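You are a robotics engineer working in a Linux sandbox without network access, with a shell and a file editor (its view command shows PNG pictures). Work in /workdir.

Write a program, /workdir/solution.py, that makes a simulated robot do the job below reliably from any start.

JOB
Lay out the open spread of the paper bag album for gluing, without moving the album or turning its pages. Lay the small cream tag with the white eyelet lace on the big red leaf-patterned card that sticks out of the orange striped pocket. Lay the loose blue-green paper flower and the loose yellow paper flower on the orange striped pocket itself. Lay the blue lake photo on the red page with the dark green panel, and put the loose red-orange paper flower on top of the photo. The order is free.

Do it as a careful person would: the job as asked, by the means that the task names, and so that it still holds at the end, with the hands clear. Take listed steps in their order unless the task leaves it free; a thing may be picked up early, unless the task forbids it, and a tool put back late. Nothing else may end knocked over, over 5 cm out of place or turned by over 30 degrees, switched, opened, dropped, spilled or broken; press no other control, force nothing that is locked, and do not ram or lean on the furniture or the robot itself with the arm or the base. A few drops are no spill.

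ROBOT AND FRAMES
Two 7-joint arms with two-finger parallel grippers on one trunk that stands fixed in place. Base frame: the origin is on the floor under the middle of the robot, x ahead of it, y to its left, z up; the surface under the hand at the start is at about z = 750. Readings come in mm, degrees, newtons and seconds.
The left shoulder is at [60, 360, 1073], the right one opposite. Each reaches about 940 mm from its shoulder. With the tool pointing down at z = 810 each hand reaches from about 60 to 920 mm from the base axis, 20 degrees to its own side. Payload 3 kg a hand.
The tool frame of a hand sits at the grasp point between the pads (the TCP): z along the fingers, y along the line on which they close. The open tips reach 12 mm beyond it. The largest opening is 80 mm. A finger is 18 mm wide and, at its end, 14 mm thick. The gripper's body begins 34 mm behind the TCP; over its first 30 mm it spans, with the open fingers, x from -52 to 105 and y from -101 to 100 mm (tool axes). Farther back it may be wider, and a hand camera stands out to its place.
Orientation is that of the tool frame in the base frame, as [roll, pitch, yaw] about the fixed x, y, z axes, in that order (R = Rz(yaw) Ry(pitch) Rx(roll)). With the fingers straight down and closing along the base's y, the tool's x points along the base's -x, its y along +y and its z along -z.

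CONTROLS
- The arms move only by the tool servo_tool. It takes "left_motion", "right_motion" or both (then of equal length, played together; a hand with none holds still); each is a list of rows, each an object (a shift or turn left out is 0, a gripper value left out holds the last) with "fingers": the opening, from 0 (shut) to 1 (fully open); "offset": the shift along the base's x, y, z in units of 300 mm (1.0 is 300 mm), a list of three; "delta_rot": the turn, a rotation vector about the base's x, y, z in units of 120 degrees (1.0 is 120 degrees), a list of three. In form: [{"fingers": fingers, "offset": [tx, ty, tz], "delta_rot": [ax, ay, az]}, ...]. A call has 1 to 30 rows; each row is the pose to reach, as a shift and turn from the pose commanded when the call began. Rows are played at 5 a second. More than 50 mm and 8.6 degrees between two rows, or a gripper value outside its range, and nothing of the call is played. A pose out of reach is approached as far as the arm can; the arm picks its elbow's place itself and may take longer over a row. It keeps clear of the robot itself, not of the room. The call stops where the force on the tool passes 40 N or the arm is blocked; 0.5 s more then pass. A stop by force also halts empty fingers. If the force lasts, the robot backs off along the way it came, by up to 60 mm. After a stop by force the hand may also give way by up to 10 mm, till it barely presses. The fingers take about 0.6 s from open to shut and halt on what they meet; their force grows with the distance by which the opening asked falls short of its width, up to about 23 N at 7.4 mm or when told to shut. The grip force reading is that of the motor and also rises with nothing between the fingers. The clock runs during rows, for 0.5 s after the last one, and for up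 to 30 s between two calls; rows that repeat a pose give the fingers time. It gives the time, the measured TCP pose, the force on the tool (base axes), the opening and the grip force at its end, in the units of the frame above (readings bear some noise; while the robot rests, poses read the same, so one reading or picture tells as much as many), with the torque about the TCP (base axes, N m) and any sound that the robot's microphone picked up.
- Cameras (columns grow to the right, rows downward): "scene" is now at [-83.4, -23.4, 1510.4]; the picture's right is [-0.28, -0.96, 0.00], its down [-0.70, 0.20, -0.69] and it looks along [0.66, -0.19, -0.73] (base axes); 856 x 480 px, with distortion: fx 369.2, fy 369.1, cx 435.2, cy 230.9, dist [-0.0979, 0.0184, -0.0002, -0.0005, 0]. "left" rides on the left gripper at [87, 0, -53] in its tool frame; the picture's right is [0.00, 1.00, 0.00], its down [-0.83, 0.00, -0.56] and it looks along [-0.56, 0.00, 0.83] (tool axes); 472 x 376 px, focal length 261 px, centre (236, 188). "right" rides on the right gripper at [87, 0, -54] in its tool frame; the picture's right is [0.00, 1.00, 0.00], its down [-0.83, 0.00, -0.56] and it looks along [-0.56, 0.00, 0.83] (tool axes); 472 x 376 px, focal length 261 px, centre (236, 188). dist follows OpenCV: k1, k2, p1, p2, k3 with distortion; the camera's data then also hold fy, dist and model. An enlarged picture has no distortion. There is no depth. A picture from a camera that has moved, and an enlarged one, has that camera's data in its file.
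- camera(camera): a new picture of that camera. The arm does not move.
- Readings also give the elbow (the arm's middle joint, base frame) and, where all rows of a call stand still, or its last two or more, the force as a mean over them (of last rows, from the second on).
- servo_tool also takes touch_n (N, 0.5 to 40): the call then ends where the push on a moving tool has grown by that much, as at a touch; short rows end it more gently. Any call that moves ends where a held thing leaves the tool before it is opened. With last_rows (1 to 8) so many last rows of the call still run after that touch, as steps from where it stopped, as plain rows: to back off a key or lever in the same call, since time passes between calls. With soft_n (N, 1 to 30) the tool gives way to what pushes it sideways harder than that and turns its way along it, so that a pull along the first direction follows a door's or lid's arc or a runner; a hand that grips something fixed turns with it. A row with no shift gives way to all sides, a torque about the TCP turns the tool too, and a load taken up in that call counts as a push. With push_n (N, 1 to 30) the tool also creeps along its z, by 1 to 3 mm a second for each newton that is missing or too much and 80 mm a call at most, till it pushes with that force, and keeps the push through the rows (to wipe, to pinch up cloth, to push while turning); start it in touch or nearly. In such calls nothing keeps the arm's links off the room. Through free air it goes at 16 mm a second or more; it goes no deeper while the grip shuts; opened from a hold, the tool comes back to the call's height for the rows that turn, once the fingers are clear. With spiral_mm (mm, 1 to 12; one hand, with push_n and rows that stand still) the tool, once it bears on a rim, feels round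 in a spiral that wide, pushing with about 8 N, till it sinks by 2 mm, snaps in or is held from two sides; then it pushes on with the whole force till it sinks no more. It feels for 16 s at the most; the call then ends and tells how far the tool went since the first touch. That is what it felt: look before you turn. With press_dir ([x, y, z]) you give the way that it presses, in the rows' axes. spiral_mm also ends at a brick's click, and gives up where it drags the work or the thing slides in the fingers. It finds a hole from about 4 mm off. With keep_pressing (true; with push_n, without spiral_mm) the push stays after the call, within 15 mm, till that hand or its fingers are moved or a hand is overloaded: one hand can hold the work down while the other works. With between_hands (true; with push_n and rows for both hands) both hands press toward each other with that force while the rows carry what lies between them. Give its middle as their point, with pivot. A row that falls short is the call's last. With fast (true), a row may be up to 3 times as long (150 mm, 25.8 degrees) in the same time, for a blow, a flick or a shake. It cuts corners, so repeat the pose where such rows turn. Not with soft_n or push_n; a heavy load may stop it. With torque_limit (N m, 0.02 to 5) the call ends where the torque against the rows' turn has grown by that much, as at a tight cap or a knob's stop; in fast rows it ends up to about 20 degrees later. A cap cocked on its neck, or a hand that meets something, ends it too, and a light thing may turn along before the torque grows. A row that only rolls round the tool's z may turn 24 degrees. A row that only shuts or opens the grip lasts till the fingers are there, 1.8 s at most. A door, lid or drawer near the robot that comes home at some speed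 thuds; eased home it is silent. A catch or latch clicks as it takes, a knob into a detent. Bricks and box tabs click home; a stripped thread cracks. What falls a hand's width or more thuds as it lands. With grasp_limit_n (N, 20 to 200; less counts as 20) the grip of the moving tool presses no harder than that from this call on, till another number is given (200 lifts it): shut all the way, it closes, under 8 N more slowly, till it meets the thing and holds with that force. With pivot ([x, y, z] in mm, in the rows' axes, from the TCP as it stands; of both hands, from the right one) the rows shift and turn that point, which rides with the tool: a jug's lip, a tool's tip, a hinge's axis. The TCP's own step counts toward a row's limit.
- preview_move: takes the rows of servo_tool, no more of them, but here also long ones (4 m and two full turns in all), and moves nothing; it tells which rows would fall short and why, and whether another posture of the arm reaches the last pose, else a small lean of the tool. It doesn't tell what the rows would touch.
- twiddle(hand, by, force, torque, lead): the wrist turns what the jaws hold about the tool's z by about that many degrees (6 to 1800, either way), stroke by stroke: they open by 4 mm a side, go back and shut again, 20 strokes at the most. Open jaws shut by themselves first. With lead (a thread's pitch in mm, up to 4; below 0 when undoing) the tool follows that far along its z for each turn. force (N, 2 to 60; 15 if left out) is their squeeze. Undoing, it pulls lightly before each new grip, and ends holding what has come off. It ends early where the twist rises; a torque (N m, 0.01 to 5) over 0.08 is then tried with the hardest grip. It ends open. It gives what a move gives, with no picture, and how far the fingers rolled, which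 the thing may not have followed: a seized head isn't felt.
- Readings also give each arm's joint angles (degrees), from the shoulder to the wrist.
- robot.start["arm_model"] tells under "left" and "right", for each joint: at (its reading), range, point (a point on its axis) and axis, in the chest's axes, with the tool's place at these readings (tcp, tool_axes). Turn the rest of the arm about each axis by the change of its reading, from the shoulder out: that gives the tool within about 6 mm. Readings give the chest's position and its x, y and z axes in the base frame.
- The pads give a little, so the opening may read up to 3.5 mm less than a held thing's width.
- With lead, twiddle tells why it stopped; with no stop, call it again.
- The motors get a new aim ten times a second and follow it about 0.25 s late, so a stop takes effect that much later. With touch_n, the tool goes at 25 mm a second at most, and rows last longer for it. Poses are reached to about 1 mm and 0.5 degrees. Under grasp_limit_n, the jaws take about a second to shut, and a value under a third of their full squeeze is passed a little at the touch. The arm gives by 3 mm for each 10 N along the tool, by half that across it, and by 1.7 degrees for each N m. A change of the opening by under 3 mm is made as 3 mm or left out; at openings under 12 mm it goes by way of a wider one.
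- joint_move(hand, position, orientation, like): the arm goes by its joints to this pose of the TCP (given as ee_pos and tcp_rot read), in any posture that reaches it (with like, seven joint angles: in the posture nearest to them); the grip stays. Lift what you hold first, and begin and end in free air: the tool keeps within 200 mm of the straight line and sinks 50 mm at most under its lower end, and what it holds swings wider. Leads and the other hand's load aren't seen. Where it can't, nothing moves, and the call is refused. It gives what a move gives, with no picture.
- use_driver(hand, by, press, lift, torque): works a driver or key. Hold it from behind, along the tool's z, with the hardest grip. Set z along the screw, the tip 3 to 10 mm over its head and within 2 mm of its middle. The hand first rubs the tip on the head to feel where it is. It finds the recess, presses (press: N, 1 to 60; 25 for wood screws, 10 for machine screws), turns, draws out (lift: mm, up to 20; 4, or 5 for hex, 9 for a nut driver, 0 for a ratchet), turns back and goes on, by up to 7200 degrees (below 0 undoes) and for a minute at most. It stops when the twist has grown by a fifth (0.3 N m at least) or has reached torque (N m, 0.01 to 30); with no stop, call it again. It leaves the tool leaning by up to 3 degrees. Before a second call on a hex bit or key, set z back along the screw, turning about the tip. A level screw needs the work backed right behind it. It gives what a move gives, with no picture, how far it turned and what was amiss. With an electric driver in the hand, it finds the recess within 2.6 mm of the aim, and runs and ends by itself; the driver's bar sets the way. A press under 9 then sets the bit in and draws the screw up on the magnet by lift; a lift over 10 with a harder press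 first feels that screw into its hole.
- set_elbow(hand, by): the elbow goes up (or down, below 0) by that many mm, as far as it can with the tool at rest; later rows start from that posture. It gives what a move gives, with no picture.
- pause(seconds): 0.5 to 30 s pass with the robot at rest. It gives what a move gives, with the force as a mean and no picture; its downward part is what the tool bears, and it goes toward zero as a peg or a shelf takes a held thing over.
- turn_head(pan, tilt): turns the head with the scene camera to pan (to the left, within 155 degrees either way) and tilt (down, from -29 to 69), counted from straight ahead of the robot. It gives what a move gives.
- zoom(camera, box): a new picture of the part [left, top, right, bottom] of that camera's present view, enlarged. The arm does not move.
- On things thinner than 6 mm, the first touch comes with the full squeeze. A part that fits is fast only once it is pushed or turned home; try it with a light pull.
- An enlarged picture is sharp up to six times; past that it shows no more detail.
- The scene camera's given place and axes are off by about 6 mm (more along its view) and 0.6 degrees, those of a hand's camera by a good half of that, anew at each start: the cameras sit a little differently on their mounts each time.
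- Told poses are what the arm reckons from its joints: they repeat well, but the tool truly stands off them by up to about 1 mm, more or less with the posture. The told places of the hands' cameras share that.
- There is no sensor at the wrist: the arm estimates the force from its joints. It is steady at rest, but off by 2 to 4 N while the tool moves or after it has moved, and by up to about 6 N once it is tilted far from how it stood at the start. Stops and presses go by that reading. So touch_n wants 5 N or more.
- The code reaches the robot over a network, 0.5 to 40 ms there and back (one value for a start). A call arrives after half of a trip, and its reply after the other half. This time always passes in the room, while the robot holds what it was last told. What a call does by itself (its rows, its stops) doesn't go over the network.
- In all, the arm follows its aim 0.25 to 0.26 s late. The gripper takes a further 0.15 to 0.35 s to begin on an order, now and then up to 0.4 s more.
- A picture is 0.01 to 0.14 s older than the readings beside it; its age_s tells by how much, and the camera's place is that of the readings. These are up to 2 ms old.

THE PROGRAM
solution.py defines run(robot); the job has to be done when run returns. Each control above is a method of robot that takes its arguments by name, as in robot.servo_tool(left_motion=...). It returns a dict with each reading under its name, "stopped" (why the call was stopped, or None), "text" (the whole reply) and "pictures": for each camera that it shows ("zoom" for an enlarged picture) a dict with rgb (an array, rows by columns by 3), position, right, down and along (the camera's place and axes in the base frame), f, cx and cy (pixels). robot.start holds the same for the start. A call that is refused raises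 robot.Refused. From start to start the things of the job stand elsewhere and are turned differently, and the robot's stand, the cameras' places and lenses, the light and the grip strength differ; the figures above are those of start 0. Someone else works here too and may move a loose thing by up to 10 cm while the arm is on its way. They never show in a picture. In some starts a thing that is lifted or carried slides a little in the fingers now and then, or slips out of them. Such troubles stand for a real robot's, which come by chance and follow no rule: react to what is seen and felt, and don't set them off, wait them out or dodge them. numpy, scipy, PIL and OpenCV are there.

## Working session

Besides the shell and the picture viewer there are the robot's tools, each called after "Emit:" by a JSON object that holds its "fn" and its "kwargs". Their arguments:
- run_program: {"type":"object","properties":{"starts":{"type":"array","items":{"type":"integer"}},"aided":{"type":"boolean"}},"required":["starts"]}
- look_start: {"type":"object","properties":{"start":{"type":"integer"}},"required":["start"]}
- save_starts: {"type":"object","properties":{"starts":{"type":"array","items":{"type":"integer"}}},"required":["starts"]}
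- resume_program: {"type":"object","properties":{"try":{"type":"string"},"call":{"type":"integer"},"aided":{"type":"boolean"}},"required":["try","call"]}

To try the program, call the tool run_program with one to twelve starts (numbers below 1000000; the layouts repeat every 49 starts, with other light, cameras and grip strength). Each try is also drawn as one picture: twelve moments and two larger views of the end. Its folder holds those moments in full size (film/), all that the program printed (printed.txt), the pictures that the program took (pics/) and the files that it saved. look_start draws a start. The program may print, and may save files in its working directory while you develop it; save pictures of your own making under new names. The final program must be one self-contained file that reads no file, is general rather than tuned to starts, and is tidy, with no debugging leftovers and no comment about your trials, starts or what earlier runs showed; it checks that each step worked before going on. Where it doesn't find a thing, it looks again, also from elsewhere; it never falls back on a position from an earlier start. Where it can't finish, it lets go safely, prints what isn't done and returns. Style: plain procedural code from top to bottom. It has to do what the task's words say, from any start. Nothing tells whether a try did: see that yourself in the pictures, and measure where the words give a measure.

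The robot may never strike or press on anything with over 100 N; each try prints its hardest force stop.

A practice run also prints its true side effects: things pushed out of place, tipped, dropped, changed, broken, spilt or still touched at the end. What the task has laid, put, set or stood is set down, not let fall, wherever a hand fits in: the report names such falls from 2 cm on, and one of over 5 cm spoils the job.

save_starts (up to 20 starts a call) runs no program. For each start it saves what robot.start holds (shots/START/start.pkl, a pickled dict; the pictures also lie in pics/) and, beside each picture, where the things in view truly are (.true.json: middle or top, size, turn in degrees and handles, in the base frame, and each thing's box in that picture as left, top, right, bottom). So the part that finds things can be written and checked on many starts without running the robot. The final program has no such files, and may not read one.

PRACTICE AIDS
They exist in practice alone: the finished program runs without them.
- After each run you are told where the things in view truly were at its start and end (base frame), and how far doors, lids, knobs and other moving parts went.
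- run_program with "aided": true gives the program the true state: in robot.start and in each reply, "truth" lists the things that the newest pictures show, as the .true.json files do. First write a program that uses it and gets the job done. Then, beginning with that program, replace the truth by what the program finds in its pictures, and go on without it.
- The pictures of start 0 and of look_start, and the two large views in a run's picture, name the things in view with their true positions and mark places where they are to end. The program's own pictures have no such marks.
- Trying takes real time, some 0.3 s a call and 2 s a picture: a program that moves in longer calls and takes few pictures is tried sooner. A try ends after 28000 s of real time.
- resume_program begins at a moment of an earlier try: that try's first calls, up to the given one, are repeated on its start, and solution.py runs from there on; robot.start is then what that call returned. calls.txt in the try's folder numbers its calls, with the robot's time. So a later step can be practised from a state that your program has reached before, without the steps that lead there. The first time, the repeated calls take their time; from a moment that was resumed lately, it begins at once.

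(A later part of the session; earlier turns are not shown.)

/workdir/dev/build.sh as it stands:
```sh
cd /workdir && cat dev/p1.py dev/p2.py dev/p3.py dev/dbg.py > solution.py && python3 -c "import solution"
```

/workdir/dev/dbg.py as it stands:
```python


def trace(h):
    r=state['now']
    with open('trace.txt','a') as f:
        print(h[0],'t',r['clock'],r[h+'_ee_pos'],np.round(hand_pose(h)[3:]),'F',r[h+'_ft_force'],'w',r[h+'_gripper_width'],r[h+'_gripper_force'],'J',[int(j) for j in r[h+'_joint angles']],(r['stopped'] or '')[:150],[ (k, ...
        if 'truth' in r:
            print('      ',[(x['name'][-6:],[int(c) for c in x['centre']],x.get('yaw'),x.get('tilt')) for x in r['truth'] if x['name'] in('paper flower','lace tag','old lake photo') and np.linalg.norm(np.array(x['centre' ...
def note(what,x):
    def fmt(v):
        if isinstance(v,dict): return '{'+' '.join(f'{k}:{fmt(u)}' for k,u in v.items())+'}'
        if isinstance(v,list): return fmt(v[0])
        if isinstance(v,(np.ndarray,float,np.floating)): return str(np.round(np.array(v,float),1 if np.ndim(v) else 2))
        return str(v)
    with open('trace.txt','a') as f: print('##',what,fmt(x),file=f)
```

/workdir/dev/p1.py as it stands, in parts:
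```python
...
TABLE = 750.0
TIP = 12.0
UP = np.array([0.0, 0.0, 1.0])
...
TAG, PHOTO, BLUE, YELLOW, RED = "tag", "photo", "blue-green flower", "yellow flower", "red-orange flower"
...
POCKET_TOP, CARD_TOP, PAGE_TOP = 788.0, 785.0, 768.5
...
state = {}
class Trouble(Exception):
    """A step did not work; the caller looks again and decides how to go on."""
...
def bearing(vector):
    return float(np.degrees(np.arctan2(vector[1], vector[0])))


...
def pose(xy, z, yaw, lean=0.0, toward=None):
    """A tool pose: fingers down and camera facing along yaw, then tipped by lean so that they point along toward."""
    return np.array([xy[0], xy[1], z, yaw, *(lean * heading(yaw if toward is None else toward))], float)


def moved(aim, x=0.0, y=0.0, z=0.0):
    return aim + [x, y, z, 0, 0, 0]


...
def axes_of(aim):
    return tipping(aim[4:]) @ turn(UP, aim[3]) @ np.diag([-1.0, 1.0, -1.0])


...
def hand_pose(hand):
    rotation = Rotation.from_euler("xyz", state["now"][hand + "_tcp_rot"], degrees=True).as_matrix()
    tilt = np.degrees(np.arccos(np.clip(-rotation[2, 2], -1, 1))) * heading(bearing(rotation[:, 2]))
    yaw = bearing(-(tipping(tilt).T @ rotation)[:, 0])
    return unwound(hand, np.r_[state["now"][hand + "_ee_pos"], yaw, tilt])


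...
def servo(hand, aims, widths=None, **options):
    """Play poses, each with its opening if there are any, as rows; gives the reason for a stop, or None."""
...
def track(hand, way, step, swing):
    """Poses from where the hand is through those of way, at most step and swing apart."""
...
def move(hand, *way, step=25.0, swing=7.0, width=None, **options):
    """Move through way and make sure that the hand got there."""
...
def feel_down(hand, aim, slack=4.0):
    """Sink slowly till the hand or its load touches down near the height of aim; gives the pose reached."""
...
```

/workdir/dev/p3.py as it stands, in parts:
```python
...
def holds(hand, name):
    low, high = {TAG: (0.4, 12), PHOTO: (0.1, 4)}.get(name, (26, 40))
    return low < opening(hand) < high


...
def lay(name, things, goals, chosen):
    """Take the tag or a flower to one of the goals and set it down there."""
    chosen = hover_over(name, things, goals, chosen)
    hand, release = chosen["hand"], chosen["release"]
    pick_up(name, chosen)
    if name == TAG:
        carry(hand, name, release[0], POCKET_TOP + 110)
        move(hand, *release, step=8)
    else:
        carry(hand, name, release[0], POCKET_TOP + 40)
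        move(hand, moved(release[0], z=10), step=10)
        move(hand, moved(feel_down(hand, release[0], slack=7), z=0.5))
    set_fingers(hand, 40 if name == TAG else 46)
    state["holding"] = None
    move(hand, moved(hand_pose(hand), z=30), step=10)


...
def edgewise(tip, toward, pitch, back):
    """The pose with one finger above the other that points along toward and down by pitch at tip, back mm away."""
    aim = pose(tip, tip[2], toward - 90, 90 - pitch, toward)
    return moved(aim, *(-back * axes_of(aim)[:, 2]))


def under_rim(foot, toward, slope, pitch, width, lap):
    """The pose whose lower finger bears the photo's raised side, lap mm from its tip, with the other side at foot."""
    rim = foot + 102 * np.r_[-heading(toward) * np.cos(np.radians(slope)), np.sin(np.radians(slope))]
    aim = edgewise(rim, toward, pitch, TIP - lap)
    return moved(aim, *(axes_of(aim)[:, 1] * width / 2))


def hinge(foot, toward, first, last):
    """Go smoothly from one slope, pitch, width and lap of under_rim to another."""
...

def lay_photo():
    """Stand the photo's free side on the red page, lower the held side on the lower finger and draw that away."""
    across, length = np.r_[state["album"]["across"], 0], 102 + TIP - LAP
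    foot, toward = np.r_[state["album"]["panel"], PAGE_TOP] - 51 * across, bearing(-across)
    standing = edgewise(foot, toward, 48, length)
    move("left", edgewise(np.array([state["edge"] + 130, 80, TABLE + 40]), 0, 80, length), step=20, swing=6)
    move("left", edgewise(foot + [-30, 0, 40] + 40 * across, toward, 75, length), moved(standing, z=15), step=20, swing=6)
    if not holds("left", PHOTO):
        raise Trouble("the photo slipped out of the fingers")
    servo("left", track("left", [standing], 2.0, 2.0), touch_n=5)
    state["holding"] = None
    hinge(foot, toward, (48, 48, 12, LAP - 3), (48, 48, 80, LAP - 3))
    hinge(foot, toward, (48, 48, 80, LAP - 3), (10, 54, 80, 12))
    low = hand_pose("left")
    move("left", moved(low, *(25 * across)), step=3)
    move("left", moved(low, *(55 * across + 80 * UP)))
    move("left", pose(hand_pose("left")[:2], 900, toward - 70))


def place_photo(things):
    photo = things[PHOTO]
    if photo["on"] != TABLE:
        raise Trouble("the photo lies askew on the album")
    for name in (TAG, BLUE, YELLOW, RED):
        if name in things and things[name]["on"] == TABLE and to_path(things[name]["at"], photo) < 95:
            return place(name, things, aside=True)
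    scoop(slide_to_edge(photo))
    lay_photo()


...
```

```bash
cd /workdir && n=$(grep -n '## edge' runs/017_start0/trace.txt | sed -n 2p | cut -d: -f1); sed -n "$((n-1)),$((n+60))p" runs/017_start0/trace.txt | paste -sd' ' | sed 's/ \([lr] t \|## \)/\n\1/g; s/  */ /g' | cut -c1-210; head -1 runs/017_start0/trace.txt >/dev/null; grep '## place' runs/017_start0/trace.txt
```

```text
## look {photo:{at:[378.5 19.4] yaw:0.0 size:[97. 71.] filled:0.89}}
## edge 362.15
l t 75.4 [332.1, 19.0, 858.0] [-90. 52. -0.] F [0.3, 1.1, 0.3] w 79.9 0.0 J [42, 8, 19, 151, -100, 47, 63] [(' photo', [382, 16, 750], 0.0, 0)]
l t 80.1 [355.7, 19.9, 768.1] [-90. 52. 0.] F [0.3, 1.2, 0.7] w 79.9 0.2 J [42, 26, 16, 143, -113, 53, 72] [(' photo', [382, 16, 750], 0.0, 0)]
l t 84.3 [383.4, 19.4, 837.5] [-90. 52. -0.] F [0.8, 2.9, 0.5] w 79.9 0.0 J [39, 14, 16, 145, -108, 46, 64] [(' photo', [396, 16, 780], 0.0, 36)]
l t 88.4 [362.5, 19.1, 810.7] [-90. 52. 0.] F [2.7, 1.0, 1.5] w 11.9 0.0 J [40, 18, 17, 145, -109, 49, 68] [(' photo', [397, 16, 780], 0.0, 35)]
l t 89.3 [362.5, 19.2, 810.7] [-90. 52. 0.] F [2.8, 1.0, 1.5] w 0.3 23.1 J [40, 18, 17, 145, -109, 49, 68] [(' photo', [399, 16, 782], 0.0, 38)]
l t 91.2 [372.0, 19.3, 835.4] [-90. 52. 0.] F [1.6, 1.5, 0.2] w 0.3 22.7 J [39, 14, 17, 146, -107, 47, 64] [(' photo', [409, 16, 807], 0.0, 38)]
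l t 93.5 [476.5, 80.5, 878.5] [-90. 10. -0.] F [0.4, 1.5, -0.3] w 0.3 22.7 J [10, 10, 21, 142, -25, 21, -35] [(' photo', [484, 77, 832], 0.0, 80)]
l t 98.0 [730.2, 82.6, 850.6] [-156. 17. -38.] F [0.7, 0.8, 2.3] w 0.3 23.0 J [-26, 58, 50, 104, -16, 10, -142] [(' photo', [739, 52, 816], -66.0, 48)]
l t 100.1 [730.4, 83.3, 840.2] [-157. 17. -39.] F [1.1, 2.4, 4.2] w 0.3 23.3 J [-26, 60, 50, 103, -17, 10, -143] stopped in row 8 (left hand): the force on the tool changed by as much as was asked; the commande
l t 104.2 [740.5, 57.3, 864.0] [-156. 17. -38.] F [1.3, 2.6, 0.1] w 79.9 0.1 J [-22, 58, 49, 100, -16, 12, -140] [(' photo', [740, 51, 805], -66.0, 44)]
l t 108.9 [728.0, 90.0, 809.5] [-157. 14. -33.] F [-0.4, 0.0, 3.7] w 79.9 0.0 J [-21, 59, 44, 101, -18, 12, -139] [(' photo', [736, 60, 769], -67.0, 1)]
l t 111.2 [718.3, 113.2, 810.2] [-157. 14. -33.] F [1.1, 0.6, 1.0] w 79.9 0.0 J [-25, 58, 45, 105, -19, 11, -140] [(' photo', [736, 60, 769], -67.0, 1)]
l t 112.7 [705.9, 140.7, 888.8] [-157. 14. -33.] F [0.5, 0.3, 2.0] w 79.9 0.0 J [-35, 49, 53, 112, -17, 17, -140] []
l t 115.0 [706.4, 141.0, 900.6] [-137. 0. 0.] F [0.8, -0.2, 0.7] w 79.9 0.0 J [-6, 38, 29, 94, -22, 53, -104] []
l t 118.1 [400.0, 540.2, 1020.0] [25. 0. -0.] F [1.3, 0.7, 0.6] w 79.9 0.0 J [-28, -25, 0, 152, 0, 52, -3] []
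## survey {tag:{at:[ 603.1 -423.5] yaw:0.0 score:873.0 size:[60. 39.] lace:[ 549.1 -425. ] on:750.0} blue-green flower:{at:[ 557.3 -108. ] score:0.98 on:750.0} yellow flower:{at:[ 424.4 -147.5] score:0.88 on:75
## plan {hand:left grasp:[ 506.7 -173.7 763. -50.1 0. -0. ] release:[735.8 64.4 783. -1.6 0. -0. ] cost:0}
l t 121.7 [507.1, -173.5, 880.1] [-50. -0. 0.] F [1.8, 0.5, 1.4] w 79.9 0.1 J [49, 38, 1, 91, 0, 50, 0] [('flower', [508, -178, 752], 166.0, 0)]
## look {red-orange flower:{at:[ 507.5 -172.8] score:0.95}}
l t 123.1 [507.3, -173.0, 790.7] [-50. 0. 0.] F [0.9, 1.6, 1.8] w 52.0 0.1 J [49, 47, 1, 90, -1, 42, 1] [('flower', [557, -112, 752], -64.0, 0), ('flower', [427, -152, 752], 84.0, 0), ('flower', [508, -178, 752
## look {red-orange flower:{at:[ 507.2 -172. ] score:0.95}}
l t 124.1 [507.4, -172.3, 772.2] [-50. -0. 0.] F [0.6, 1.0, 2.7] w 52.0 0.1 J [48, 49, 1, 89, -1, 41, 0] [('flower', [557, -112, 752], -64.0, 0), ('flower', [427, -152, 752], 84.0, 0), ('flower', [508, -178, 75
l t 126.2 [507.2, -172.7, 762.5] [-50. -0. 0.] F [0.7, 0.7, 2.2] w 52.0 0.0 J [48, 50, 1, 89, -1, 40, 0] stopped in row 8 (left hand): the force on the tool changed by as much as was asked; the commanded pose n
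l t 127.0 [508.1, -172.9, 763.5] [-50. -0. 0.] F [0.1, 0.5, 1.0] w 52.0 0.1 J [48, 50, 1, 88, -1, 40, 1] [('flower', [557, -112, 752], -64.0, 0), ('flower', [427, -152, 752], 84.0, 0), ('flower', [508, -178, 75
l t 128.5 [508.1, -172.9, 763.5] [-50. -0. 0.] F [0.1, 0.5, 0.9] w 33.3 17.4 J [48, 50, 1, 88, -1, 40, 1] [('flower', [557, -112, 752], -64.0, 0), ('flower', [427, -152, 752], 84.0, 0), ('flower', [510, -175, 7
l t 130.2 [507.8, -172.4, 827.4] [-50. -0. -0.] F [1.6, 0.8, 0.4] w 33.3 17.6 J [48, 43, 1, 91, -1, 45, 1] [('flower', [557, -112, 752], -64.0, 0), ('flower', [427, -152, 752], 84.0, 0), ('flower', [510, -175, 
l t 134.2 [735.6, 63.6, 829.0] [-2. 0. -0.] F [0.2, -0.4, 0.7] w 33.3 18.2 J [30, 51, -8, 77, 8, 51, 17] [(' photo', [736, 60, 769], -67.0, 1), ('flower', [739, 64, 818], -145.0, 0)]
l t 135.5 [735.6, 64.4, 792.3] [-2. 0. -0.] F [1.5, 0.2, 3.7] w 33.3 17.9 J [29, 54, -8, 76, 8, 49, 17] [(' photo', [736, 60, 769], -67.0, 1), ('flower', [739, 64, 781], -146.0, 0)]
l t 138.0 [736.6, 64.4, 780.7] [-1. 0. -0.] F [1.5, 0.5, 3.1] w 33.3 17.5 J [29, 56, -8, 75, 8, 48, 18] stopped in row 10 (left hand): the force on the tool changed by as much as was asked; the commanded pose n
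l t 138.7 [736.6, 64.4, 780.8] [-1. 0. -0.] F [1.1, 0.6, 3.2] w 33.3 18.6 J [29, 56, -8, 75, 8, 48, 18] [(' photo', [736, 60, 766], -67.0, 2), ('flower', [740, 64, 770], -145.0, 0)]
l t 139.8 [736.8, 64.3, 781.2] [-1. -0. -0.] F [1.4, 0.4, 3.6] w 46.2 0.0 J [29, 56, -7, 74, 9, 49, 17] [(' photo', [736, 57, 768], -67.0, 1), ('flower', [740, 63, 771], -145.0, 1)]
l t 140.9 [736.0, 64.5, 810.6] [-1. -0. 0.] F [1.2, 1.2, -0.6] w 46.2 0.1 J [29, 53, -8, 76, 8, 51, 18] [(' photo', [736, 56, 769], -67.0, 1), ('flower', [740, 61, 772], -145.0, 1)]
## place {album:{middle:[801.8 -65.5] across:[-0.4  0.9] along:[0.9 0.4] panel:[733.9  74.4]} edge:364.15 scene shift:[-7.6  5.5  0. ]}
```

View /workdir/runs/017_start0/film.png

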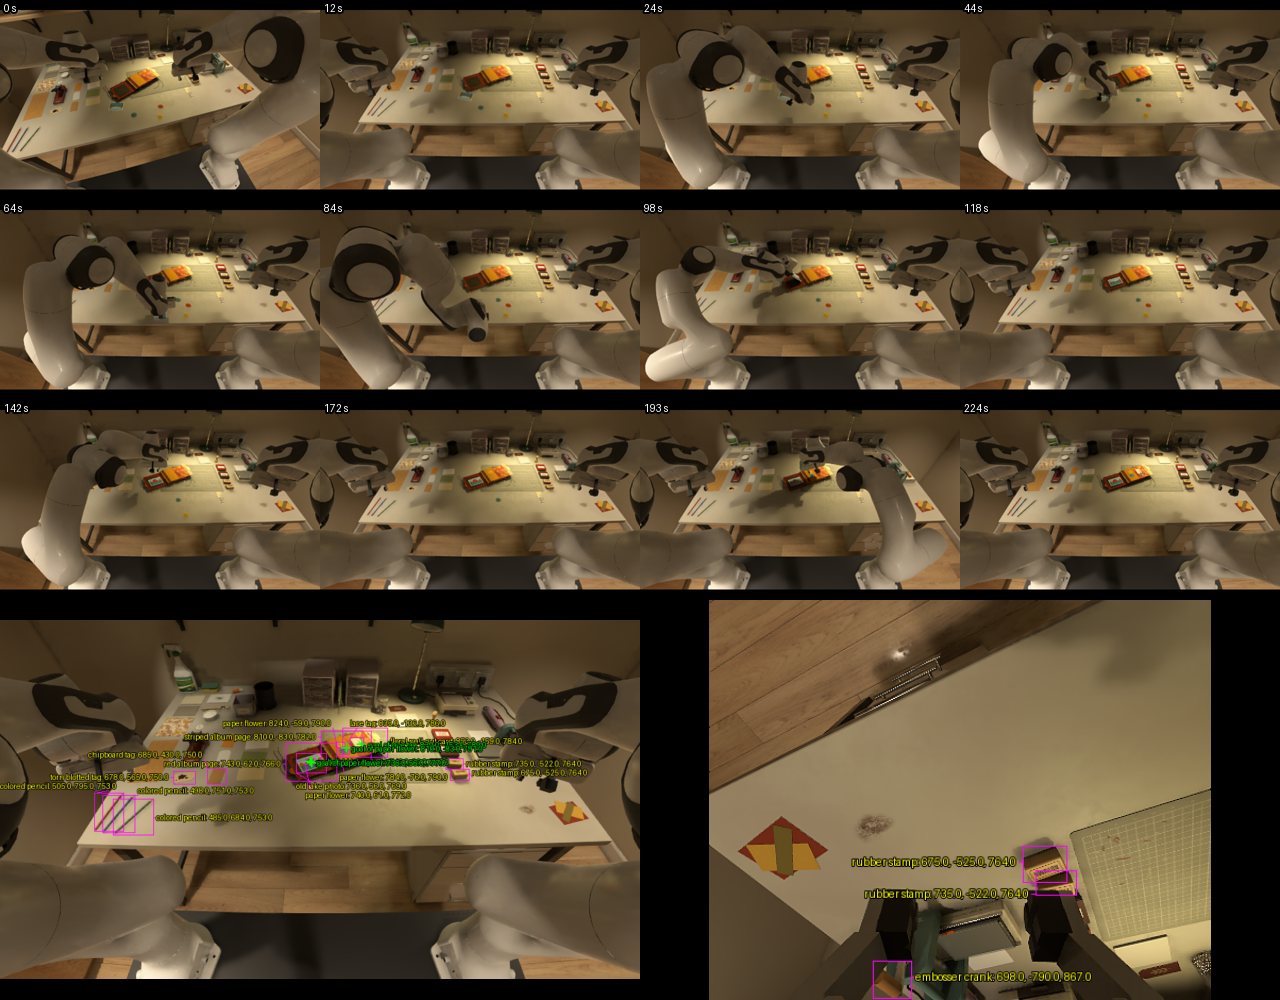

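```bash
cd /workdir && python3 - <<'E'
s=open('dev/p3.py').read()
old=s[s.index('def lay_photo():'):s.index('def place_photo(things):')]
new='''def lay_photo():
    """Stand the photo's free side on the red page, lower the held side on the lower finger and draw that away."""
    across = np.r_[state["album"]["across"], 0]
    foot, toward = np.r_[state["album"]["panel"], PAGE_TOP] - 51 * across, bearing(-across)
    standing = edgewise(foot, toward, 48, 94)
    move("left", edgewise(np.array([state["edge"] + 130, 80, TABLE + 40]), 0, 80, 94), step=20, swing=6)
    move("left", edgewise(foot + [-30, 0, 40] + 40 * across, toward, 75, 94), moved(standing, z=15), step=20, swing=6)
    if not holds("left", PHOTO):
        raise Trouble("the photo slipped out of the fingers")
    touch = feel_down("left", standing, slack=8)
    length = np.clip((touch[2] + 2 - PAGE_TOP) / np.sin(np.radians(48)), 84, 104)
    foot[:2] = touch[:2] + length * axes_of(standing)[:2, 2]
    lap = 102 + TIP - length
    move("left", under_rim(foot, toward, 48, 48, 0, lap))
    state["holding"] = None
    hinge(foot, toward, (48, 48, 12, lap), (48, 48, 80, lap))
    hinge(foot, toward, (48, 48, 80, lap), (11, 54, 80, 14))
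    low = hand_pose("left")
    move("left", moved(low, *(25 * across)), step=3)
    move("left", moved(low, *(55 * across + 80 * UP)))
    move("left", pose(hand_pose("left")[:2], 900, toward - 70))


'''
s=s.replace(old,new)
s=s.replace('''        move(hand, moved(release[0], z=10), step=10)
        move(hand, moved(feel_down(hand, release[0], slack=7), z=0.5))
''','''        move(hand, moved(release[0], z=8), step=10)
        servo(hand, track(hand, release, 2.0, 2.0), touch_n=5)
''')
open('dev/p3.py','w').write(s)
E
sh dev/build.sh
cat > dev/tr.py <<'E'
import sys,re
run=sys.argv[1]; a=float(sys.argv[2]); b=float(sys.argv[3]); W=int(sys.argv[4]) if len(sys.argv)>4 else 200
import glob
f=glob.glob(f'/workdir/runs/{run}/trace.txt')[0]
t=0; out=[]
for l in open(f):
    l=l.rstrip()
    if l.startswith('   '):
        if out and a<=t<=b and l.strip()!='[]': out[-1]=out[-1][:W-60]+' '+re.sub(r"[' ]",'',l.strip())
        continue
    m=re.match(r'[lr] t ([\d.]+)',l)
    if m: t=float(m.group(1))
    l=re.sub(r' +',' ',l).replace(', ',',').replace('the force on the tool changed by as much as was asked','TOUCH'); l=re.sub(r'; the commanded pose.*','',l); l=re.sub(r'stopped in row \d+ \(\w+ hand\): ','',l)
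    if a<=t<=b: out.append(l)
print('\n'.join(o[:W+60] for o in out))
E
```

```text
(no output)
```

Emit:
{"fn": "run_program", "kwargs": {"starts": [1,5,6,11], "aided": true}}

```text
start 1: the program ran to its end; ended at 211 s after 134 calls; force stops 0; side effects: none; picture: runs/018_start1/film.png
truly, at the start (base frame, mm): paper flower middle [559.0, 253.0, 752.0], turned -42.0 degrees; striped album page middle [860.0, 17.0, 782.0], turned to -0.0 degrees (shut 0.0, open 180.0); lace tag middle [531.0, -368.0, 751.0], turned -160.0 degrees; floral pull-out card middle [904.0, -61.0, 784.0], turned -66.0 degrees; old lake photo middle [577.0, 408.0, 750.0], turned -12.0 degrees; red album page middle [794.0, 163.0, 766.0], turned to 180.5 degrees (shut 0.0, open 180.0); paper flower middle [538.0, -173.0, 752.0], turned 158.0 degrees; paper flower middle [580.0, 164.0, 752.0], turned 120.0 degrees; rubber stamp middle [725.0, -425.0, 764.0], turned -84.0 degrees; eyelet lace middle [482.0, -389.0, 754.0], its own corners [[501.0, -367.0, 759.0], [453.0, -382.0, 754.0], [459.0, -411.0, 755.0], [513.0, -395.0, 757.0]], 72% lying open; rubber stamp middle [785.0, -422.0, 764.0], turned -95.0 degrees; chipboard card middle [745.0, 395.0, 750.0], turned -87.0 degrees; album tie middle [793.0, 281.0, 752.0]; journal card middle [785.0, 180.0, 766.0], turned 114.0 degrees; album tie middle [812.0, 274.0, 752.0]; album cover middle [792.0, 163.0, 756.0], turned to 180.5 degrees (shut 0.0, open 180.0)
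truly, at the end (base frame, mm): paper flower middle [858.0, 28.0, 790.0], turned -35.0 degrees; striped album page middle [860.0, 17.0, 782.0], turned to -0.0 degrees (shut 0.0, open 180.0); lace tag middle [870.0, -50.0, 786.0], turned -163.0 degrees; floral pull-out card middle [904.0, -61.0, 784.0], turned -66.0 degrees; old lake photo middle [785.0, 160.0, 769.0], turned -67.0 degrees; red album page middle [794.0, 163.0, 766.0], turned to 180.5 degrees (shut 0.0, open 180.0); paper flower middle [822.0, 15.0, 790.0], turned 170.0 degrees; paper flower middle [783.0, 160.0, 772.0], turned 142.0 degrees; colored pencil middle [535.0, 784.0, 753.0], turned -117.0 degrees; chipboard offcut middle [542.0, -798.0, 752.0], turned -42.0 degrees; chipboard offcut middle [540.0, -800.0, 750.0], turned -78.0 degrees; embosser crank middle [748.0, -690.0, 867.0], turned to 0.0 degrees (shut 0.0, open 1800.0); chipboard offcut middle [552.0, -808.0, 751.0], turned -112.0 degrees; rubber stamp middle [725.0, -425.0, 764.0], turned -84.0 degrees; chipboard tag middle [735.0, 530.0, 750.0], turned -2.0 degrees; colored pencil middle [548.0, 851.0, 753.0], turned -103.0 degrees
truly, parts that move: striped album page turns from 0 (shut) to 180 (open) degrees: -0 at the start, -0 to -0 on the way, -0 at the end; red album page turns from 0 (shut) to 180 (open) degrees: 180.5 at the start, 180.5 to 180.5 on the way, 180.5 at the end; album cover turns from 0 (shut) to 180 (open) degrees: 180.5 at the start, 179.7 to 180.5 on the way, 180.5 at the end; embosser crank turns from 0 (shut) to 1800 (open) degrees: 0 at the start, 0 to 0 on the way, 0 at the end; olive album page turns from 0 (shut) to 180 (open) degrees: -0 at the start, -0 to -0 on the way, -0 at the end; brown album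 page turns from 0 (shut) to 180 (open) degrees: -0 at the start, -0 to -0 on the way, -0 at the end; top drawer pedestal drawer slides from 0 (shut) to 455 (open) mm: 0 at the start, 0 to 0 on the way, 0 at the end
photo: the red-orange flower is no longer where it was
All five things lie in their places.

start 5: the program ran to its end; ended at 257 s after 173 calls; force stops 0; side effects: none; picture: runs/018_start5/film.png
truly, at the start (base frame, mm): paper flower middle [451.0, 204.0, 752.0], turned -112.0 degrees; striped album page middle [760.0, -33.0, 782.0], turned to -0.0 degrees (shut 0.0, open 180.0); lace tag middle [467.0, -392.0, 751.0], turned -27.0 degrees; floral pull-out card middle [804.0, -112.0, 784.0], turned -66.0 degrees; old lake photo middle [384.0, 7.0, 750.0], turned 54.0 degrees; red album page middle [694.0, 113.0, 766.0], turned to 180.5 degrees (shut 0.0, open 180.0); paper flower middle [514.0, 63.0, 752.0], turned -91.0 degrees; paper flower middle [544.0, -89.0, 752.0], turned 34.0 degrees; journal card middle [685.0, 129.0, 766.0], turned 114.0 degrees; album tie middle [693.0, 231.0, 752.0]; album tie middle [712.0, 223.0, 752.0]; album cover middle [692.0, 113.0, 756.0], turned to 180.5 degrees (shut 0.0, open 180.0); chipboard card middle [645.0, 345.0, 750.0], turned -87.0 degrees; eyelet lace middle [516.0, -415.0, 754.0], its own corners [[486.0, -415.0, 759.0], [530.0, -441.0, 754.0], [547.0, -417.0, 755.0], [499.0, -388.0, 757.0]], 72% lying open; chipboard card middle [740.0, 350.0, 750.0], turned -94.0 degrees; olive album page middle [757.0, -33.0, 773.0], turned to -0.0 degrees (shut 0.0, open 180.0)
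truly, at the end (base frame, mm): paper flower middle [773.0, -15.0, 790.0], turned -142.0 degrees; striped album page middle [760.0, -33.0, 782.0], turned to -0.0 degrees (shut 0.0, open 180.0); lace tag middle [467.0, -392.0, 751.0], turned -27.0 degrees; floral pull-out card middle [803.0, -110.0, 784.0], turned -66.0 degrees; old lake photo middle [691.0, 111.0, 769.0], turned -67.0 degrees; red album page middle [694.0, 113.0, 766.0], turned to 180.5 degrees (shut 0.0, open 180.0); paper flower middle [732.0, -33.0, 790.0], turned -60.0 degrees; paper flower middle [692.0, 110.0, 772.0], turned 34.0 degrees; eyelet lace middle [516.0, -415.0, 754.0], its own corners [[486.0, -415.0, 759.0], [530.0, -441.0, 754.0], [547.0, -417.0, 755.0], [499.0, -388.0, 757.0]], 72% lying open; colored pencil middle [435.0, 734.0, 753.0], turned -117.0 degrees; rubber stamp middle [625.0, -475.0, 764.0], turned -84.0 degrees; embosser crank middle [647.0, -740.0, 867.0], turned to 0.0 degrees (shut 0.0, open 1800.0); torn blotted tag middle [628.0, 615.0, 750.0], turned -76.0 degrees; chipboard tag middle [635.0, 480.0, 750.0], turned -2.0 degrees; colored pencil middle [448.0, 801.0, 753.0], turned -103.0 degrees; rubber stamp middle [685.0, -472.0, 764.0], turned -95.0 degrees
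truly, parts that move: striped album page turns from 0 (shut) to 180 (open) degrees: -0 at the start, -0 to -0 on the way, -0 at the end; red album page turns from 0 (shut) to 180 (open) degrees: 180.5 at the start, 180.5 to 180.5 on the way, 180.5 at the end; album cover turns from 0 (shut) to 180 (open) degrees: 180.5 at the start, 179.2 to 180.5 on the way, 180.5 at the end; olive album page turns from 0 (shut) to 180 (open) degrees: -0 at the start, -0 to -0 on the way, -0 at the end; embosser crank turns from 0 (shut) to 1800 (open) degrees: 0 at the start, 0 to 0 on the way, 0 at the end; brown album page turns from 0 (shut) to 180 (open) degrees: -0 at the start, -0 to -0 on the way, -0 at the end; embosser pressure plate turns from 0 (shut) to 105 (open) degrees: -0 at the start, -0 to -0 on the way, -0 at the end
tag: the tag is no longer where it was
tag: the tag is no longer where it was
tag: the tag is no longer where it was
tag: the tag is no longer where it was
tag: the tag is no longer where it was
tag: the tag is no longer where it was
tag: the tag is no longer where it was
Not done: tag

start 6: the program ran to its end; ended at 326 s after 226 calls; force stops 0; side effects: none; picture: runs/018_start6/film.png
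truly, at the start (base frame, mm): paper flower middle [651.0, 251.0, 752.0], turned -51.0 degrees; striped album page middle [860.0, -33.0, 782.0], turned to -0.0 degrees (shut 0.0, open 180.0); lace tag middle [452.0, -77.0, 751.0], turned 107.0 degrees; floral pull-out card middle [904.0, -112.0, 784.0], turned -66.0 degrees; old lake photo middle [508.0, 292.0, 750.0], turned 99.0 degrees; red album page middle [794.0, 113.0, 766.0], turned to 180.5 degrees (shut 0.0, open 180.0); paper flower middle [498.0, -209.0, 752.0], turned -32.0 degrees; paper flower middle [544.0, 17.0, 752.0], turned -62.0 degrees; chipboard card middle [745.0, 345.0, 750.0], turned -87.0 degrees; album tie middle [809.0, -157.0, 753.0]; album tie middle [793.0, 231.0, 752.0]; journal card middle [785.0, 129.0, 766.0], turned 114.0 degrees; album tie middle [828.0, -180.0, 753.0]; album tie middle [812.0, 223.0, 752.0]; album cover middle [792.0, 113.0, 756.0], turned to 180.5 degrees (shut 0.0, open 180.0); grid craft mat middle [859.0, -179.0, 751.0], turned -90.0 degrees
truly, at the end (base frame, mm): paper flower middle [847.0, -30.0, 790.0], turned -85.0 degrees; striped album page middle [860.0, -32.0, 782.0], turned to -0.0 degrees (shut 0.0, open 180.0); lace tag middle [874.0, -117.0, 785.0], turned -165.0 degrees; floral pull-out card middle [904.0, -111.0, 784.0], turned -66.0 degrees; old lake photo middle [444.0, 23.0, 750.0], turned 179.0 degrees; red album page middle [794.0, 113.0, 766.0], turned to 180.5 degrees (shut 0.0, open 180.0); paper flower middle [803.0, -49.0, 790.0], turned -27.0 degrees; paper flower middle [558.0, -114.0, 752.0], turned -70.0 degrees; colored pencil middle [535.0, 734.0, 753.0], turned -117.0 degrees; colored pencil middle [548.0, 801.0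, 753.0], turned -103.0 degrees; rubber stamp middle [725.0, -475.0, 764.0], turned -84.0 degrees; embosser crank middle [747.0, -740.0, 867.0], turned to 0.0 degrees (shut 0.0, open 1800.0); torn blotted tag middle [728.0, 615.0, 750.0], turned -76.0 degrees; chipboard offcut middle [542.0, -848.0, 752.0], turned -42.0 degrees; chipboard offcut middle [540.0, -850.0, 750.0], turned -78.0 degrees; colored pencil middle [556.0, 844.0, 753.0], turned -97.0 degrees
truly, parts that move: striped album page turns from 0 (shut) to 180 (open) degrees: -0 at the start, -0 to -0 on the way, -0 at the end; red album page turns from 0 (shut) to 180 (open) degrees: 180.5 at the start, 180.5 to 180.5 on the way, 180.5 at the end; album cover turns from 0 (shut) to 180 (open) degrees: 180.5 at the start, 180.5 to 180.5 on the way, 180.5 at the end; olive album page turns from 0 (shut) to 180 (open) degrees: -0 at the start, -0 to -0 on the way, -0 at the end; brown album page turns from 0 (shut) to 180 (open) degrees: -0 at the start, -0 to -0 on the way, -0 at the end; embosser crank turns from 0 (shut) to 1800 (open) degrees: 0 at the start, 0 to 0 on the way, 0 at the end
blue-green flower: stopped in row 6 (left hand): the held thing left the tool; the commanded pose is now the measured one
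blue-green flower: stopped in row 10 (right hand): the held thing left the tool; the commanded pose is now the measured one
blue-green flower: stopped in row 5 (right hand): the held thing left the tool; the commanded pose is now the measured one
blue-green flower: stopped in row 6 (right hand): the held thing left the tool; the commanded pose is now the measured one
photo: the fingers did not catch the photo
photo: the photo is no longer where it was
photo: the photo is no longer where it was
photo: the photo is no longer where it was
photo: the photo is no longer where it was
photo: the photo is no longer where it was
Not done: photo, red-orange flower

start 11: the program ran to its end; ended at 233 s after 144 calls; force stops 1, the hardest at 40 N; side effects: none; picture: runs/018_start11/film.png
truly, at the start (base frame, mm): paper flower middle [566.0, 281.0, 752.0], turned 140.0 degrees; striped album page middle [760.0, 17.0, 782.0], turned to -0.0 degrees (shut 0.0, open 180.0); lace tag middle [358.0, -389.0, 751.0], turned 114.0 degrees; floral pull-out card middle [804.0, -62.0, 784.0], turned -66.0 degrees; old lake photo middle [524.0, 380.0, 750.0], turned 3.0 degrees; red album page middle [694.0, 163.0, 766.0], turned to 180.5 degrees (shut 0.0, open 180.0); paper flower middle [437.0, -98.0, 752.0], turned -142.0 degrees; paper flower middle [484.0, 167.0, 752.0], turned -106.0 degrees; album tie middle [709.0, -107.0, 753.0]; eyelet lace middle [334.0, -340.0, 754.0], its own corners [[358.0, -359.0, 759.0], [340.0, -311.0, 754.0], [311.0, -319.0, 755.0], [331.0, -372.0, 757.0]], 72% lying open; album tie middle [728.0, -130.0, 753.0]; rubber stamp middle [625.0, -425.0, 764.0], turned -84.0 degrees; journal card middle [685.0, 179.0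, 766.0], turned 114.0 degrees; chipboard card middle [645.0, 395.0, 750.0], turned -87.0 degrees; album tie middle [693.0, 281.0, 752.0]; grid craft mat middle [759.0, -129.0, 751.0], turned -90.0 degrees
truly, at the end (base frame, mm): paper flower middle [774.0, 39.0, 790.0], turned 149.0 degrees; striped album page middle [760.0, 17.0, 782.0], turned to -0.0 degrees (shut 0.0, open 180.0); lace tag middle [790.0, -48.0, 786.0], turned 179.0 degrees; floral pull-out card middle [804.0, -61.0, 784.0], turned -66.0 degrees; old lake photo middle [689.0, 158.0, 769.0], turned -66.0 degrees; red album page middle [694.0, 163.0, 766.0], turned to 180.5 degrees (shut 0.0, open 180.0); paper flower middle [731.0, 19.0, 790.0], turned -148.0 degrees; paper flower middle [690.0, 157.0, 772.0], turned -82.0 degrees; embosser crank middle [647.0, -690.0, 867.0], turned to 0.0 degrees (shut 0.0, open 1800.0); chipboard tag middle [635.0, 530.0, 750.0], turned -2.0 degrees; rubber stamp middle [625.0, -425.0, 764.0], turned -84.0 degrees; colored pencil middle [435.0, 784.0, 753.0], turned -117.0 degrees; chipboard offcut middle [442.0, -798.0, 752.0], turned -42.0 degrees; torn blotted tag middle [628.0, 665.0, 750.0], turned -76.0 degrees; chipboard offcut middle [440.0, -800.0, 750.0], turned -78.0 degrees; chipboard offcut middle [452.0, -808.0, 751.0], turned -112.0 degrees
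truly, parts that move: striped album page turns from 0 (shut) to 180 (open) degrees: -0 at the start, -0 to -0 on the way, -0 at the end; red album page turns from 0 (shut) to 180 (open) degrees: 180.5 at the start, 180.5 to 180.5 on the way, 180.5 at the end; embosser crank turns from 0 (shut) to 1800 (open) degrees: 0 at the start, 0 to 0 on the way, 0 at the end; album cover turns from 0 (shut) to 180 (open) degrees: 180.5 at the start, 180.2 to 180.5 on the way, 180.5 at the end; olive album page turns from 0 (shut) to 180 (open) degrees: -0 at the start, -0 to -0 on the way, -0 at the end; brown album page turns from 0 (shut) to 180 (open) degrees: -0 at the start, -0 to -0 on the way, -0 at the end; embosser pressure plate turns from 0 (shut) to 105 (open) degrees: -0 at the start, -0 to -0 on the way, -0 at the end; embosser bed slides from 0 (shut) to 188 (open) mm: 0 at the start, 0 to 0 on the way, 0 at the end
All five things lie in their places.
```

```bash
cd /workdir; python3 dev/tr.py 018_start6 30 150 150 | grep -v '## plan' | cut -c1-250
```

```text
r t 33.2 [881.6,-111.7,898.2] [17. 19. 6.] F [0.2,-0.5,2.3] w 1.7 42.9 J [16,63,1,50,-1,46 [(cetag,[897,-106,856],140.0,86)]
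r t 37.5 [820.3,-130.0,804.3] [17. 19. 6.] F [1.6,0.1,1.5] w 1.7 42.8 J [15,56,1,78,-2,25, [(cetag,[871,-115,791],-170.0,10)]
r t 38.8 [820.3,-130.0,804.4] [17. 19. 6.] F [1.5,0.2,1.4] w 39.7 0.1 J [15,56,1,78,-2,25, [(cetag,[873,-115,785],-168.0,1)]
r t 40.0 [820.2,-130.0,834.3] [17. 19. 6.] F [2.3,0.1,1.7] w 39.7 0.1 J [15,52,1,79,-2,27, [(cetag,[873,-115,785],-168.0,1)]
r t 41.1 [806.4,-133.8,879.2] [17. 19. 6.] F [1.6,-0.4,3.0] w 39.7 0.1 J [15,45,1,85,-2,28 [(cetag,[873,-115,785],-168.0,1)]
r t 43.9 [399.6,-540.2,1019.7] [-25. -0. -0.] F [0.9,-0.9,3.3] w 39.7 0.1 J [-28,-24,0,152,0,52,-2]
## survey {tag:{at:[ 877.8 -117.8] yaw:12.53 score:1041.75 size:[60.7 40.5] lace:[ 827.3 -139.3] on:785.0} blue-green flower:{at:[655.9 245. ] score:0.99 on:750.0} yellow flower:{at:[ 507.5 -212.8] score:0.88 o
l t 49.0 [655.9,244.9,879.9] [-11. -0. 0.] F [-0.2,0.3,0.3] w 80.0 0.1 J [10,24,0,114,0,40 [(flower,[651,251,752],-51.0,0)]
## look {blue-green flower:{at:[647.9 253.4] score:0.98}}
l t 50.4 [648.0,253.8,791.3] [-10. 0. 0.] F [0.2,-0.8,-0.5] w 52.1 0.1 J [10,34,0,115,0,30 [(flower,[651,251,752],-51.0,0)]
## look {blue-green flower:{at:[649.6 252.7] score:0.94}}
l t 51.3 [647.5,252.9,772.0] [-10. -0. -0.] F [-0.1,-0.4,0.4] w 52.1 0.0 J [9,36,0,115,0,2 [(flower,[651,251,752],-51.0,0)]
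l t 53.4 [648.1,253.7,761.9] [-10. -0. 0.] F [-0.4,-0.6,1.0] w 52.1 0.1 J [10,37,0,114,0,2 [(flower,[651,251,752],-51.0,0)]
l t 54.1 [648.0,252.5,763.0] [-10. -0. 0.] F [-0.6,-0.5,1.0] w 52.1 0.1 J [10,37,0,114,0,2 [(flower,[651,251,752],-51.0,0)]
l t 56.2 [648.0,252.5,763.0] [-10. -0. 0.] F [-0.7,-0.6,1.1] w 33.6 16.5 J [10,37,0,114,0, [(flower,[651,251,753],-50.0,1)]
l t 57.9 [647.5,252.7,828.0] [-10. -0. 0.] F [-0.7,-0.3,0.1] w 33.6 17.2 J [10,29,0,116,0, [(flower,[650,251,818],-50.0,1)]
l t 62.3 [554.9,-109.5,827.6] [-43. 0. -0.] F [-0.7,-0.7,0.4] w 34.0 18.0 J [34,41,10,95,- [(flower,[557,-113,818],-73.0,1)]
l t 63.8 [554.9,-110.1,780.9] [-44. -0. 0.] F [-0.6,-1.4,0.1] w 21.8 0.0 J [34,47,9,93,-11 [(flower,[558,-114,752],-79.0,0),(flower,[498,-209,752],-32.0,0)]
l t 65.9 [555.5,-110.3,766.5] [-44. -0. 0.] F [0.2,-1.0,1.4] w 0.0 29.8 J [35,48,9,92,-11, [(flower,[559,-114,752],-79.0,0),(flower,[498,-209,752],-32.0,0),(flower,[544,17,752],-62.0,0)]
l t 67.2 [554.5,-110.1,767.0] [-44. -0. 0.] F [-0.3,-0.5,0.7] w 49.8 0.0 J [35,48,9,92,-11 [(flower,[558,-114,752],-79.0,0),(flower,[498,-209,752],-32.0,0),(flower,[544,17,752],-62.0,0)]
l t 69.0 [554.5,-109.8,899.6] [-44. -0. 0.] F [1.3,-0.5,-0.2] w 49.8 0.1 J [33,34,11,95,-8,51,5]
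l t 71.5 [400.0,540.3,1019.7] [25. -0. -0.] F [-0.4,0.4,-0.2] w 49.8 0.1 J [-27,-24,0,152,0,52,-2]
## survey {tag:{at:[ 877.9 -118. ] yaw:12.53 score:1082.25 size:[61.8 40.7] lace:[ 827.4 -140. ] on:785.0} blue-green flower:{at:[ 566.5 -118.8] score:0.99 on:750.0} yellow flower:{at:[ 507.9 -212.8] score:0.89
r t 75.2 [566.7,-118.6,879.5] [25. -0. 0.] F [0.6,-0.3,1.1] w 39.7 0.1 J [24,18,0,124,0,36 [(flower,[558,-114,752],-79.0,0)]
## look {blue-green flower:{at:[ 563.6 -115.6] score:1.0}}
r t 76.8 [563.3,-115.9,793.4] [26. 11. 5.] F [1.2,-0.2,2.8] w 51.7 0.1 J [25,28,0,131,-1,7 [(flower,[558,-114,752],-79.0,0),(flower,[498,-209,752],-32.0,0)]
## look {blue-green flower:{at:[ 564.3 -115.7] score:0.96}}
r t 77.7 [563.0,-115.8,772.9] [26. 11. 5.] F [0.7,0.5,2.6] w 51.7 0.1 J [25,31,0,130,-1,5, [(flower,[558,-114,752],-79.0,0),(flower,[498,-209,752],-32.0,0)]
r t 79.8 [564.0,-115.3,763.9] [26. 11. 5.] F [1.1,0.3,1.9] w 51.7 0.0 J [25,33,0,130,-1,4, [(flower,[558,-114,752],-79.0,0),(flower,[498,-209,752],-32.0,0)]
r t 80.5 [564.1,-115.1,765.1] [26. 11. 5.] F [1.0,0.0,1.4] w 51.7 0.0 J [25,33,0,130,-1,4, [(flower,[558,-114,752],-79.0,0),(flower,[498,-209,752],-32.0,0)]
r t 82.4 [564.1,-115.1,765.1] [26. 11. 5.] F [0.9,0.0,1.5] w 33.4 21.0 J [25,33,0,130,-1,4 [(flower,[559,-117,753],-81.0,0),(flower,[498,-209,752],-32.0,0)]
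r t 84.1 [563.6,-115.7,827.1] [26. 11. 5.] F [1.4,-0.3,1.4] w 33.4 21.1 J [24,23,1,133,-1, [(flower,[558,-118,815],-81.0,0)]
r t 86.8 [751.9,-59.8,828.0] [24. 16. 7.] F [1.3,1.2,0.5] w 16.6 0.0 J [22,47,0,90,-1,25,0 [(flower,[718,-70,754],-83.0,0)]
r t 91.9 [752.6,-59.9,766.2] [24. 16. 7.] F [0.1,0.7,1.9] w 0.0 32.5 J [22,54,0,86,-1,21,0 [(flower,[718,-70,754],-83.0,0)]
r t 93.2 [751.9,-60.2,766.8] [24. 16. 7.] F [-0.3,1.2,1.3] w 49.8 0.0 J [22,54,0,86,-1,21, [(flower,[718,-70,754],-83.0,0)]
r t 95.0 [752.1,-60.0,899.8] [24. 16. 7.] F [2.5,0.5,1.7] w 49.8 0.0 J [22,39,1,91,-1,31,0]
r t 97.6 [399.5,-539.8,1020.0] [-25. 0. -0.] F [1.6,-0.3,0.7] w 49.8 0.0 J [-28,-25,0,152,0,52,-2]
## survey {tag:{at:[ 879. -119.] yaw:14.93 score:1030.5 size:[59.6 40.4] lace:[ 829.2 -141.7] on:785.0} blue-green flower:{at:[727.3 -73.7] score:0.99 on:750.0} yellow flower:{at:[ 507.8 -212.8] score:0.88 on:7
r t 101.7 [726.9,-73.4,880.0] [23. -0. -0.] F [2.0,-0.7,0.7] w 49.8 0.1 J [22,43,0,81,0,54 [(flower,[718,-70,754],-83.0,0)]
## look {blue-green flower:{at:[723.8 -70.7] score:0.99}}
r t 103.2 [724.3,-70.8,793.1] [24. 11. 5.] F [0.0,-0.7,2.2] w 52.7 0.0 J [22,47,1,93,-1,26 [(flower,[718,-70,754],-83.0,0)]
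## look {blue-green flower:{at:[727. -70.8] score:0.93}}
r t 104.2 [723.4,-71.3,773.4] [23. 11. 5.] F [-0.7,0.6,2.4] w 52.7 0.1 J [22,50,0,92,-1,25 [(flower,[718,-70,754],-83.0,0)]
r t 106.1 [723.9,-70.6,765.9] [23. 11. 5.] F [-0.2,0.4,2.0] w 52.7 0.1 J [22,51,0,91,-1,25 [(flower,[718,-70,754],-83.0,0)]
r t 106.8 [723.8,-70.5,767.0] [24. 11. 5.] F [0.6,0.7,1.3] w 52.7 0.1 J [23,51,0,92,-1,24, [(flower,[718,-70,754],-83.0,0)]
r t 108.7 [723.8,-70.5,767.0] [24. 11. 5.] F [0.7,0.6,1.2] w 33.4 21.5 J [23,51,0,92,-1,24 [(flower,[719,-72,755],-84.0,0)]
r t 110.0 [723.6,-70.8,808.3] [24. 11. 5.] F [-0.2,0.1,0.3] w 28.3 0.0 J [23,45,0,94,-1,27 [(flower,[719,-72,754],-84.0,0)]
r t 113.4 [723.9,-71.0,770.9] [24. 11. 5.] F [2.6,-0.5,2.3] w 0.0 13.7 J [23,50,0,92,-1,25 [(flower,[719,-72,754],-84.0,0)]
r t 114.5 [723.8,-71.1,770.9] [24. 11. 5.] F [1.7,-0.5,2.7] w 50.4 0.0 J [23,50,0,92,-1,25 [(flower,[716,-66,754],-82.0,0)]
r t 116.2 [723.2,-71.1,899.0] [24. 11. 5.] F [0.3,1.2,-0.6] w 50.4 0.0 J [22,36,1,95,-1,35,0]
r t 118.8 [399.6,-539.9,1019.9] [-25. -0. -0.] F [0.8,-0.8,1.8] w 50.4 0.1 J [-27,-25,0,152,0,52,-3]
## survey {tag:{at:[ 878.8 -119.2] yaw:14.74 score:1071.0 size:[61.5 40.5] lace:[ 829. -142.2] on:785.0} blue-green flower:{at:[725.2 -69.7] score:1.0 on:750.0} yellow flower:{at:[ 507.8 -213.2] score:0.89 on:7
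r t 122.9 [724.8,-68.9,879.6] [24. 0. -0.] F [-0.5,-1.9,3.2] w 50.4 0.0 J [23,43,0,81,0,54 [(flower,[716,-66,754],-82.0,0)]
## look {blue-green flower:{at:[722.6 -66.6] score:0.99}}
r t 124.5 [723.0,-66.9,793.5] [24. 11. 5.] F [0.7,1.7,-0.1] w 50.4 0.1 J [22,47,1,93,0,27, [(flower,[716,-66,754],-82.0,0)]
## look {blue-green flower:{at:[724.6 -67.1] score:0.94}}
r t 125.4 [722.6,-66.8,772.9] [24. 11. 5.] F [1.0,-0.8,1.0] w 50.4 0.1 J [23,50,0,92,-1,25 [(flower,[716,-66,754],-82.0,0)]
r t 127.3 [722.9,-66.6,766.1] [24. 11. 5.] F [1.6,-1.2,1.0] w 50.4 0.1 J [23,51,0,91,-1,25 [(flower,[716,-66,754],-82.0,0)]
r t 128.1 [721.9,-66.5,766.9] [24. 11. 5.] F [1.8,-0.3,0.3] w 50.4 0.0 J [23,51,0,92,-1,24 [(flower,[716,-66,754],-82.0,0)]
r t 130.0 [721.8,-66.5,766.9] [24. 11. 5.] F [1.7,-0.3,0.5] w 33.4 20.8 J [23,51,0,92,-1,2 [(flower,[717,-68,754],-84.0,0)]
r t 131.4 [722.4,-67.4,818.9] [24. 11. 5.] F [0.4,-0.4,0.1] w 28.3 0.1 J [23,44,0,94,-1,28 [(flower,[718,-68,754],-84.0,0)]
r t 135.6 [723.1,-67.3,770.8] [24. 11. 5.] F [0.5,0.6,1.3] w 0.0 33.0 J [23,50,0,91,-1,25, [(flower,[718,-68,754],-84.0,0)]
r t 136.9 [722.2,-67.3,770.7] [24. 11. 5.] F [0.2,-0.5,0.2] w 50.2 0.0 J [23,50,0,92,-1,25 [(flower,[715,-63,754],-83.0,0)]
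r t 138.6 [722.1,-67.1,899.8] [24. 11. 5.] F [-1.1,-3.5,0.9] w 50.2 0.2 J [22,36,1,95,-1,36,0]
r t 141.2 [399.5,-540.1,1019.8] [-25. 0. -0.] F [1.3,0.1,0.7] w 50.2 0.2 J [-27,-25,0,152,0,52,-2]
## survey {tag:{at:[ 878.8 -119.2] yaw:14.74 score:1098.0 size:[59.3 40.7] lace:[ 829.1 -142.5] on:785.0} blue-green flower:{at:[723.5 -66.8] score:0.99 on:750.0} yellow flower:{at:[ 507.8 -213.2] score:0.89 on
r t 145.4 [723.4,-66.5,879.8] [24. -0. 0.] F [2.9,-1.4,2.0] w 50.2 0.1 J [23,43,0,82,0,54, [(flower,[715,-63,754],-83.0,0)]
## look {blue-green flower:{at:[721.5 -64.3] score:0.99}}
r t 147.0 [721.6,-64.2,793.8] [24. 11. 5.] F [0.4,-0.3,3.2] w 53.1 0.0 J [23,47,0,93,-1,27 [(flower,[715,-63,754],-83.0,0)]
## look {blue-green flower:{at:[723.5 -63.8] score:0.94}}
r t 148.1 [721.6,-64.6,772.6] [24. 11. 5.] F [0.6,-0.2,2.1] w 53.1 0.0 J [23,50,0,92,0,25, [(flower,[715,-63,754],-83.0,0)]
r t 149.9 [721.5,-64.7,766.0] [24. 11. 5.] F [-0.4,-0.5,1.7] w 53.1 0.2 J [23,51,0,91,0,25 [(flower,[715,-63,754],-83.0,0)]
```

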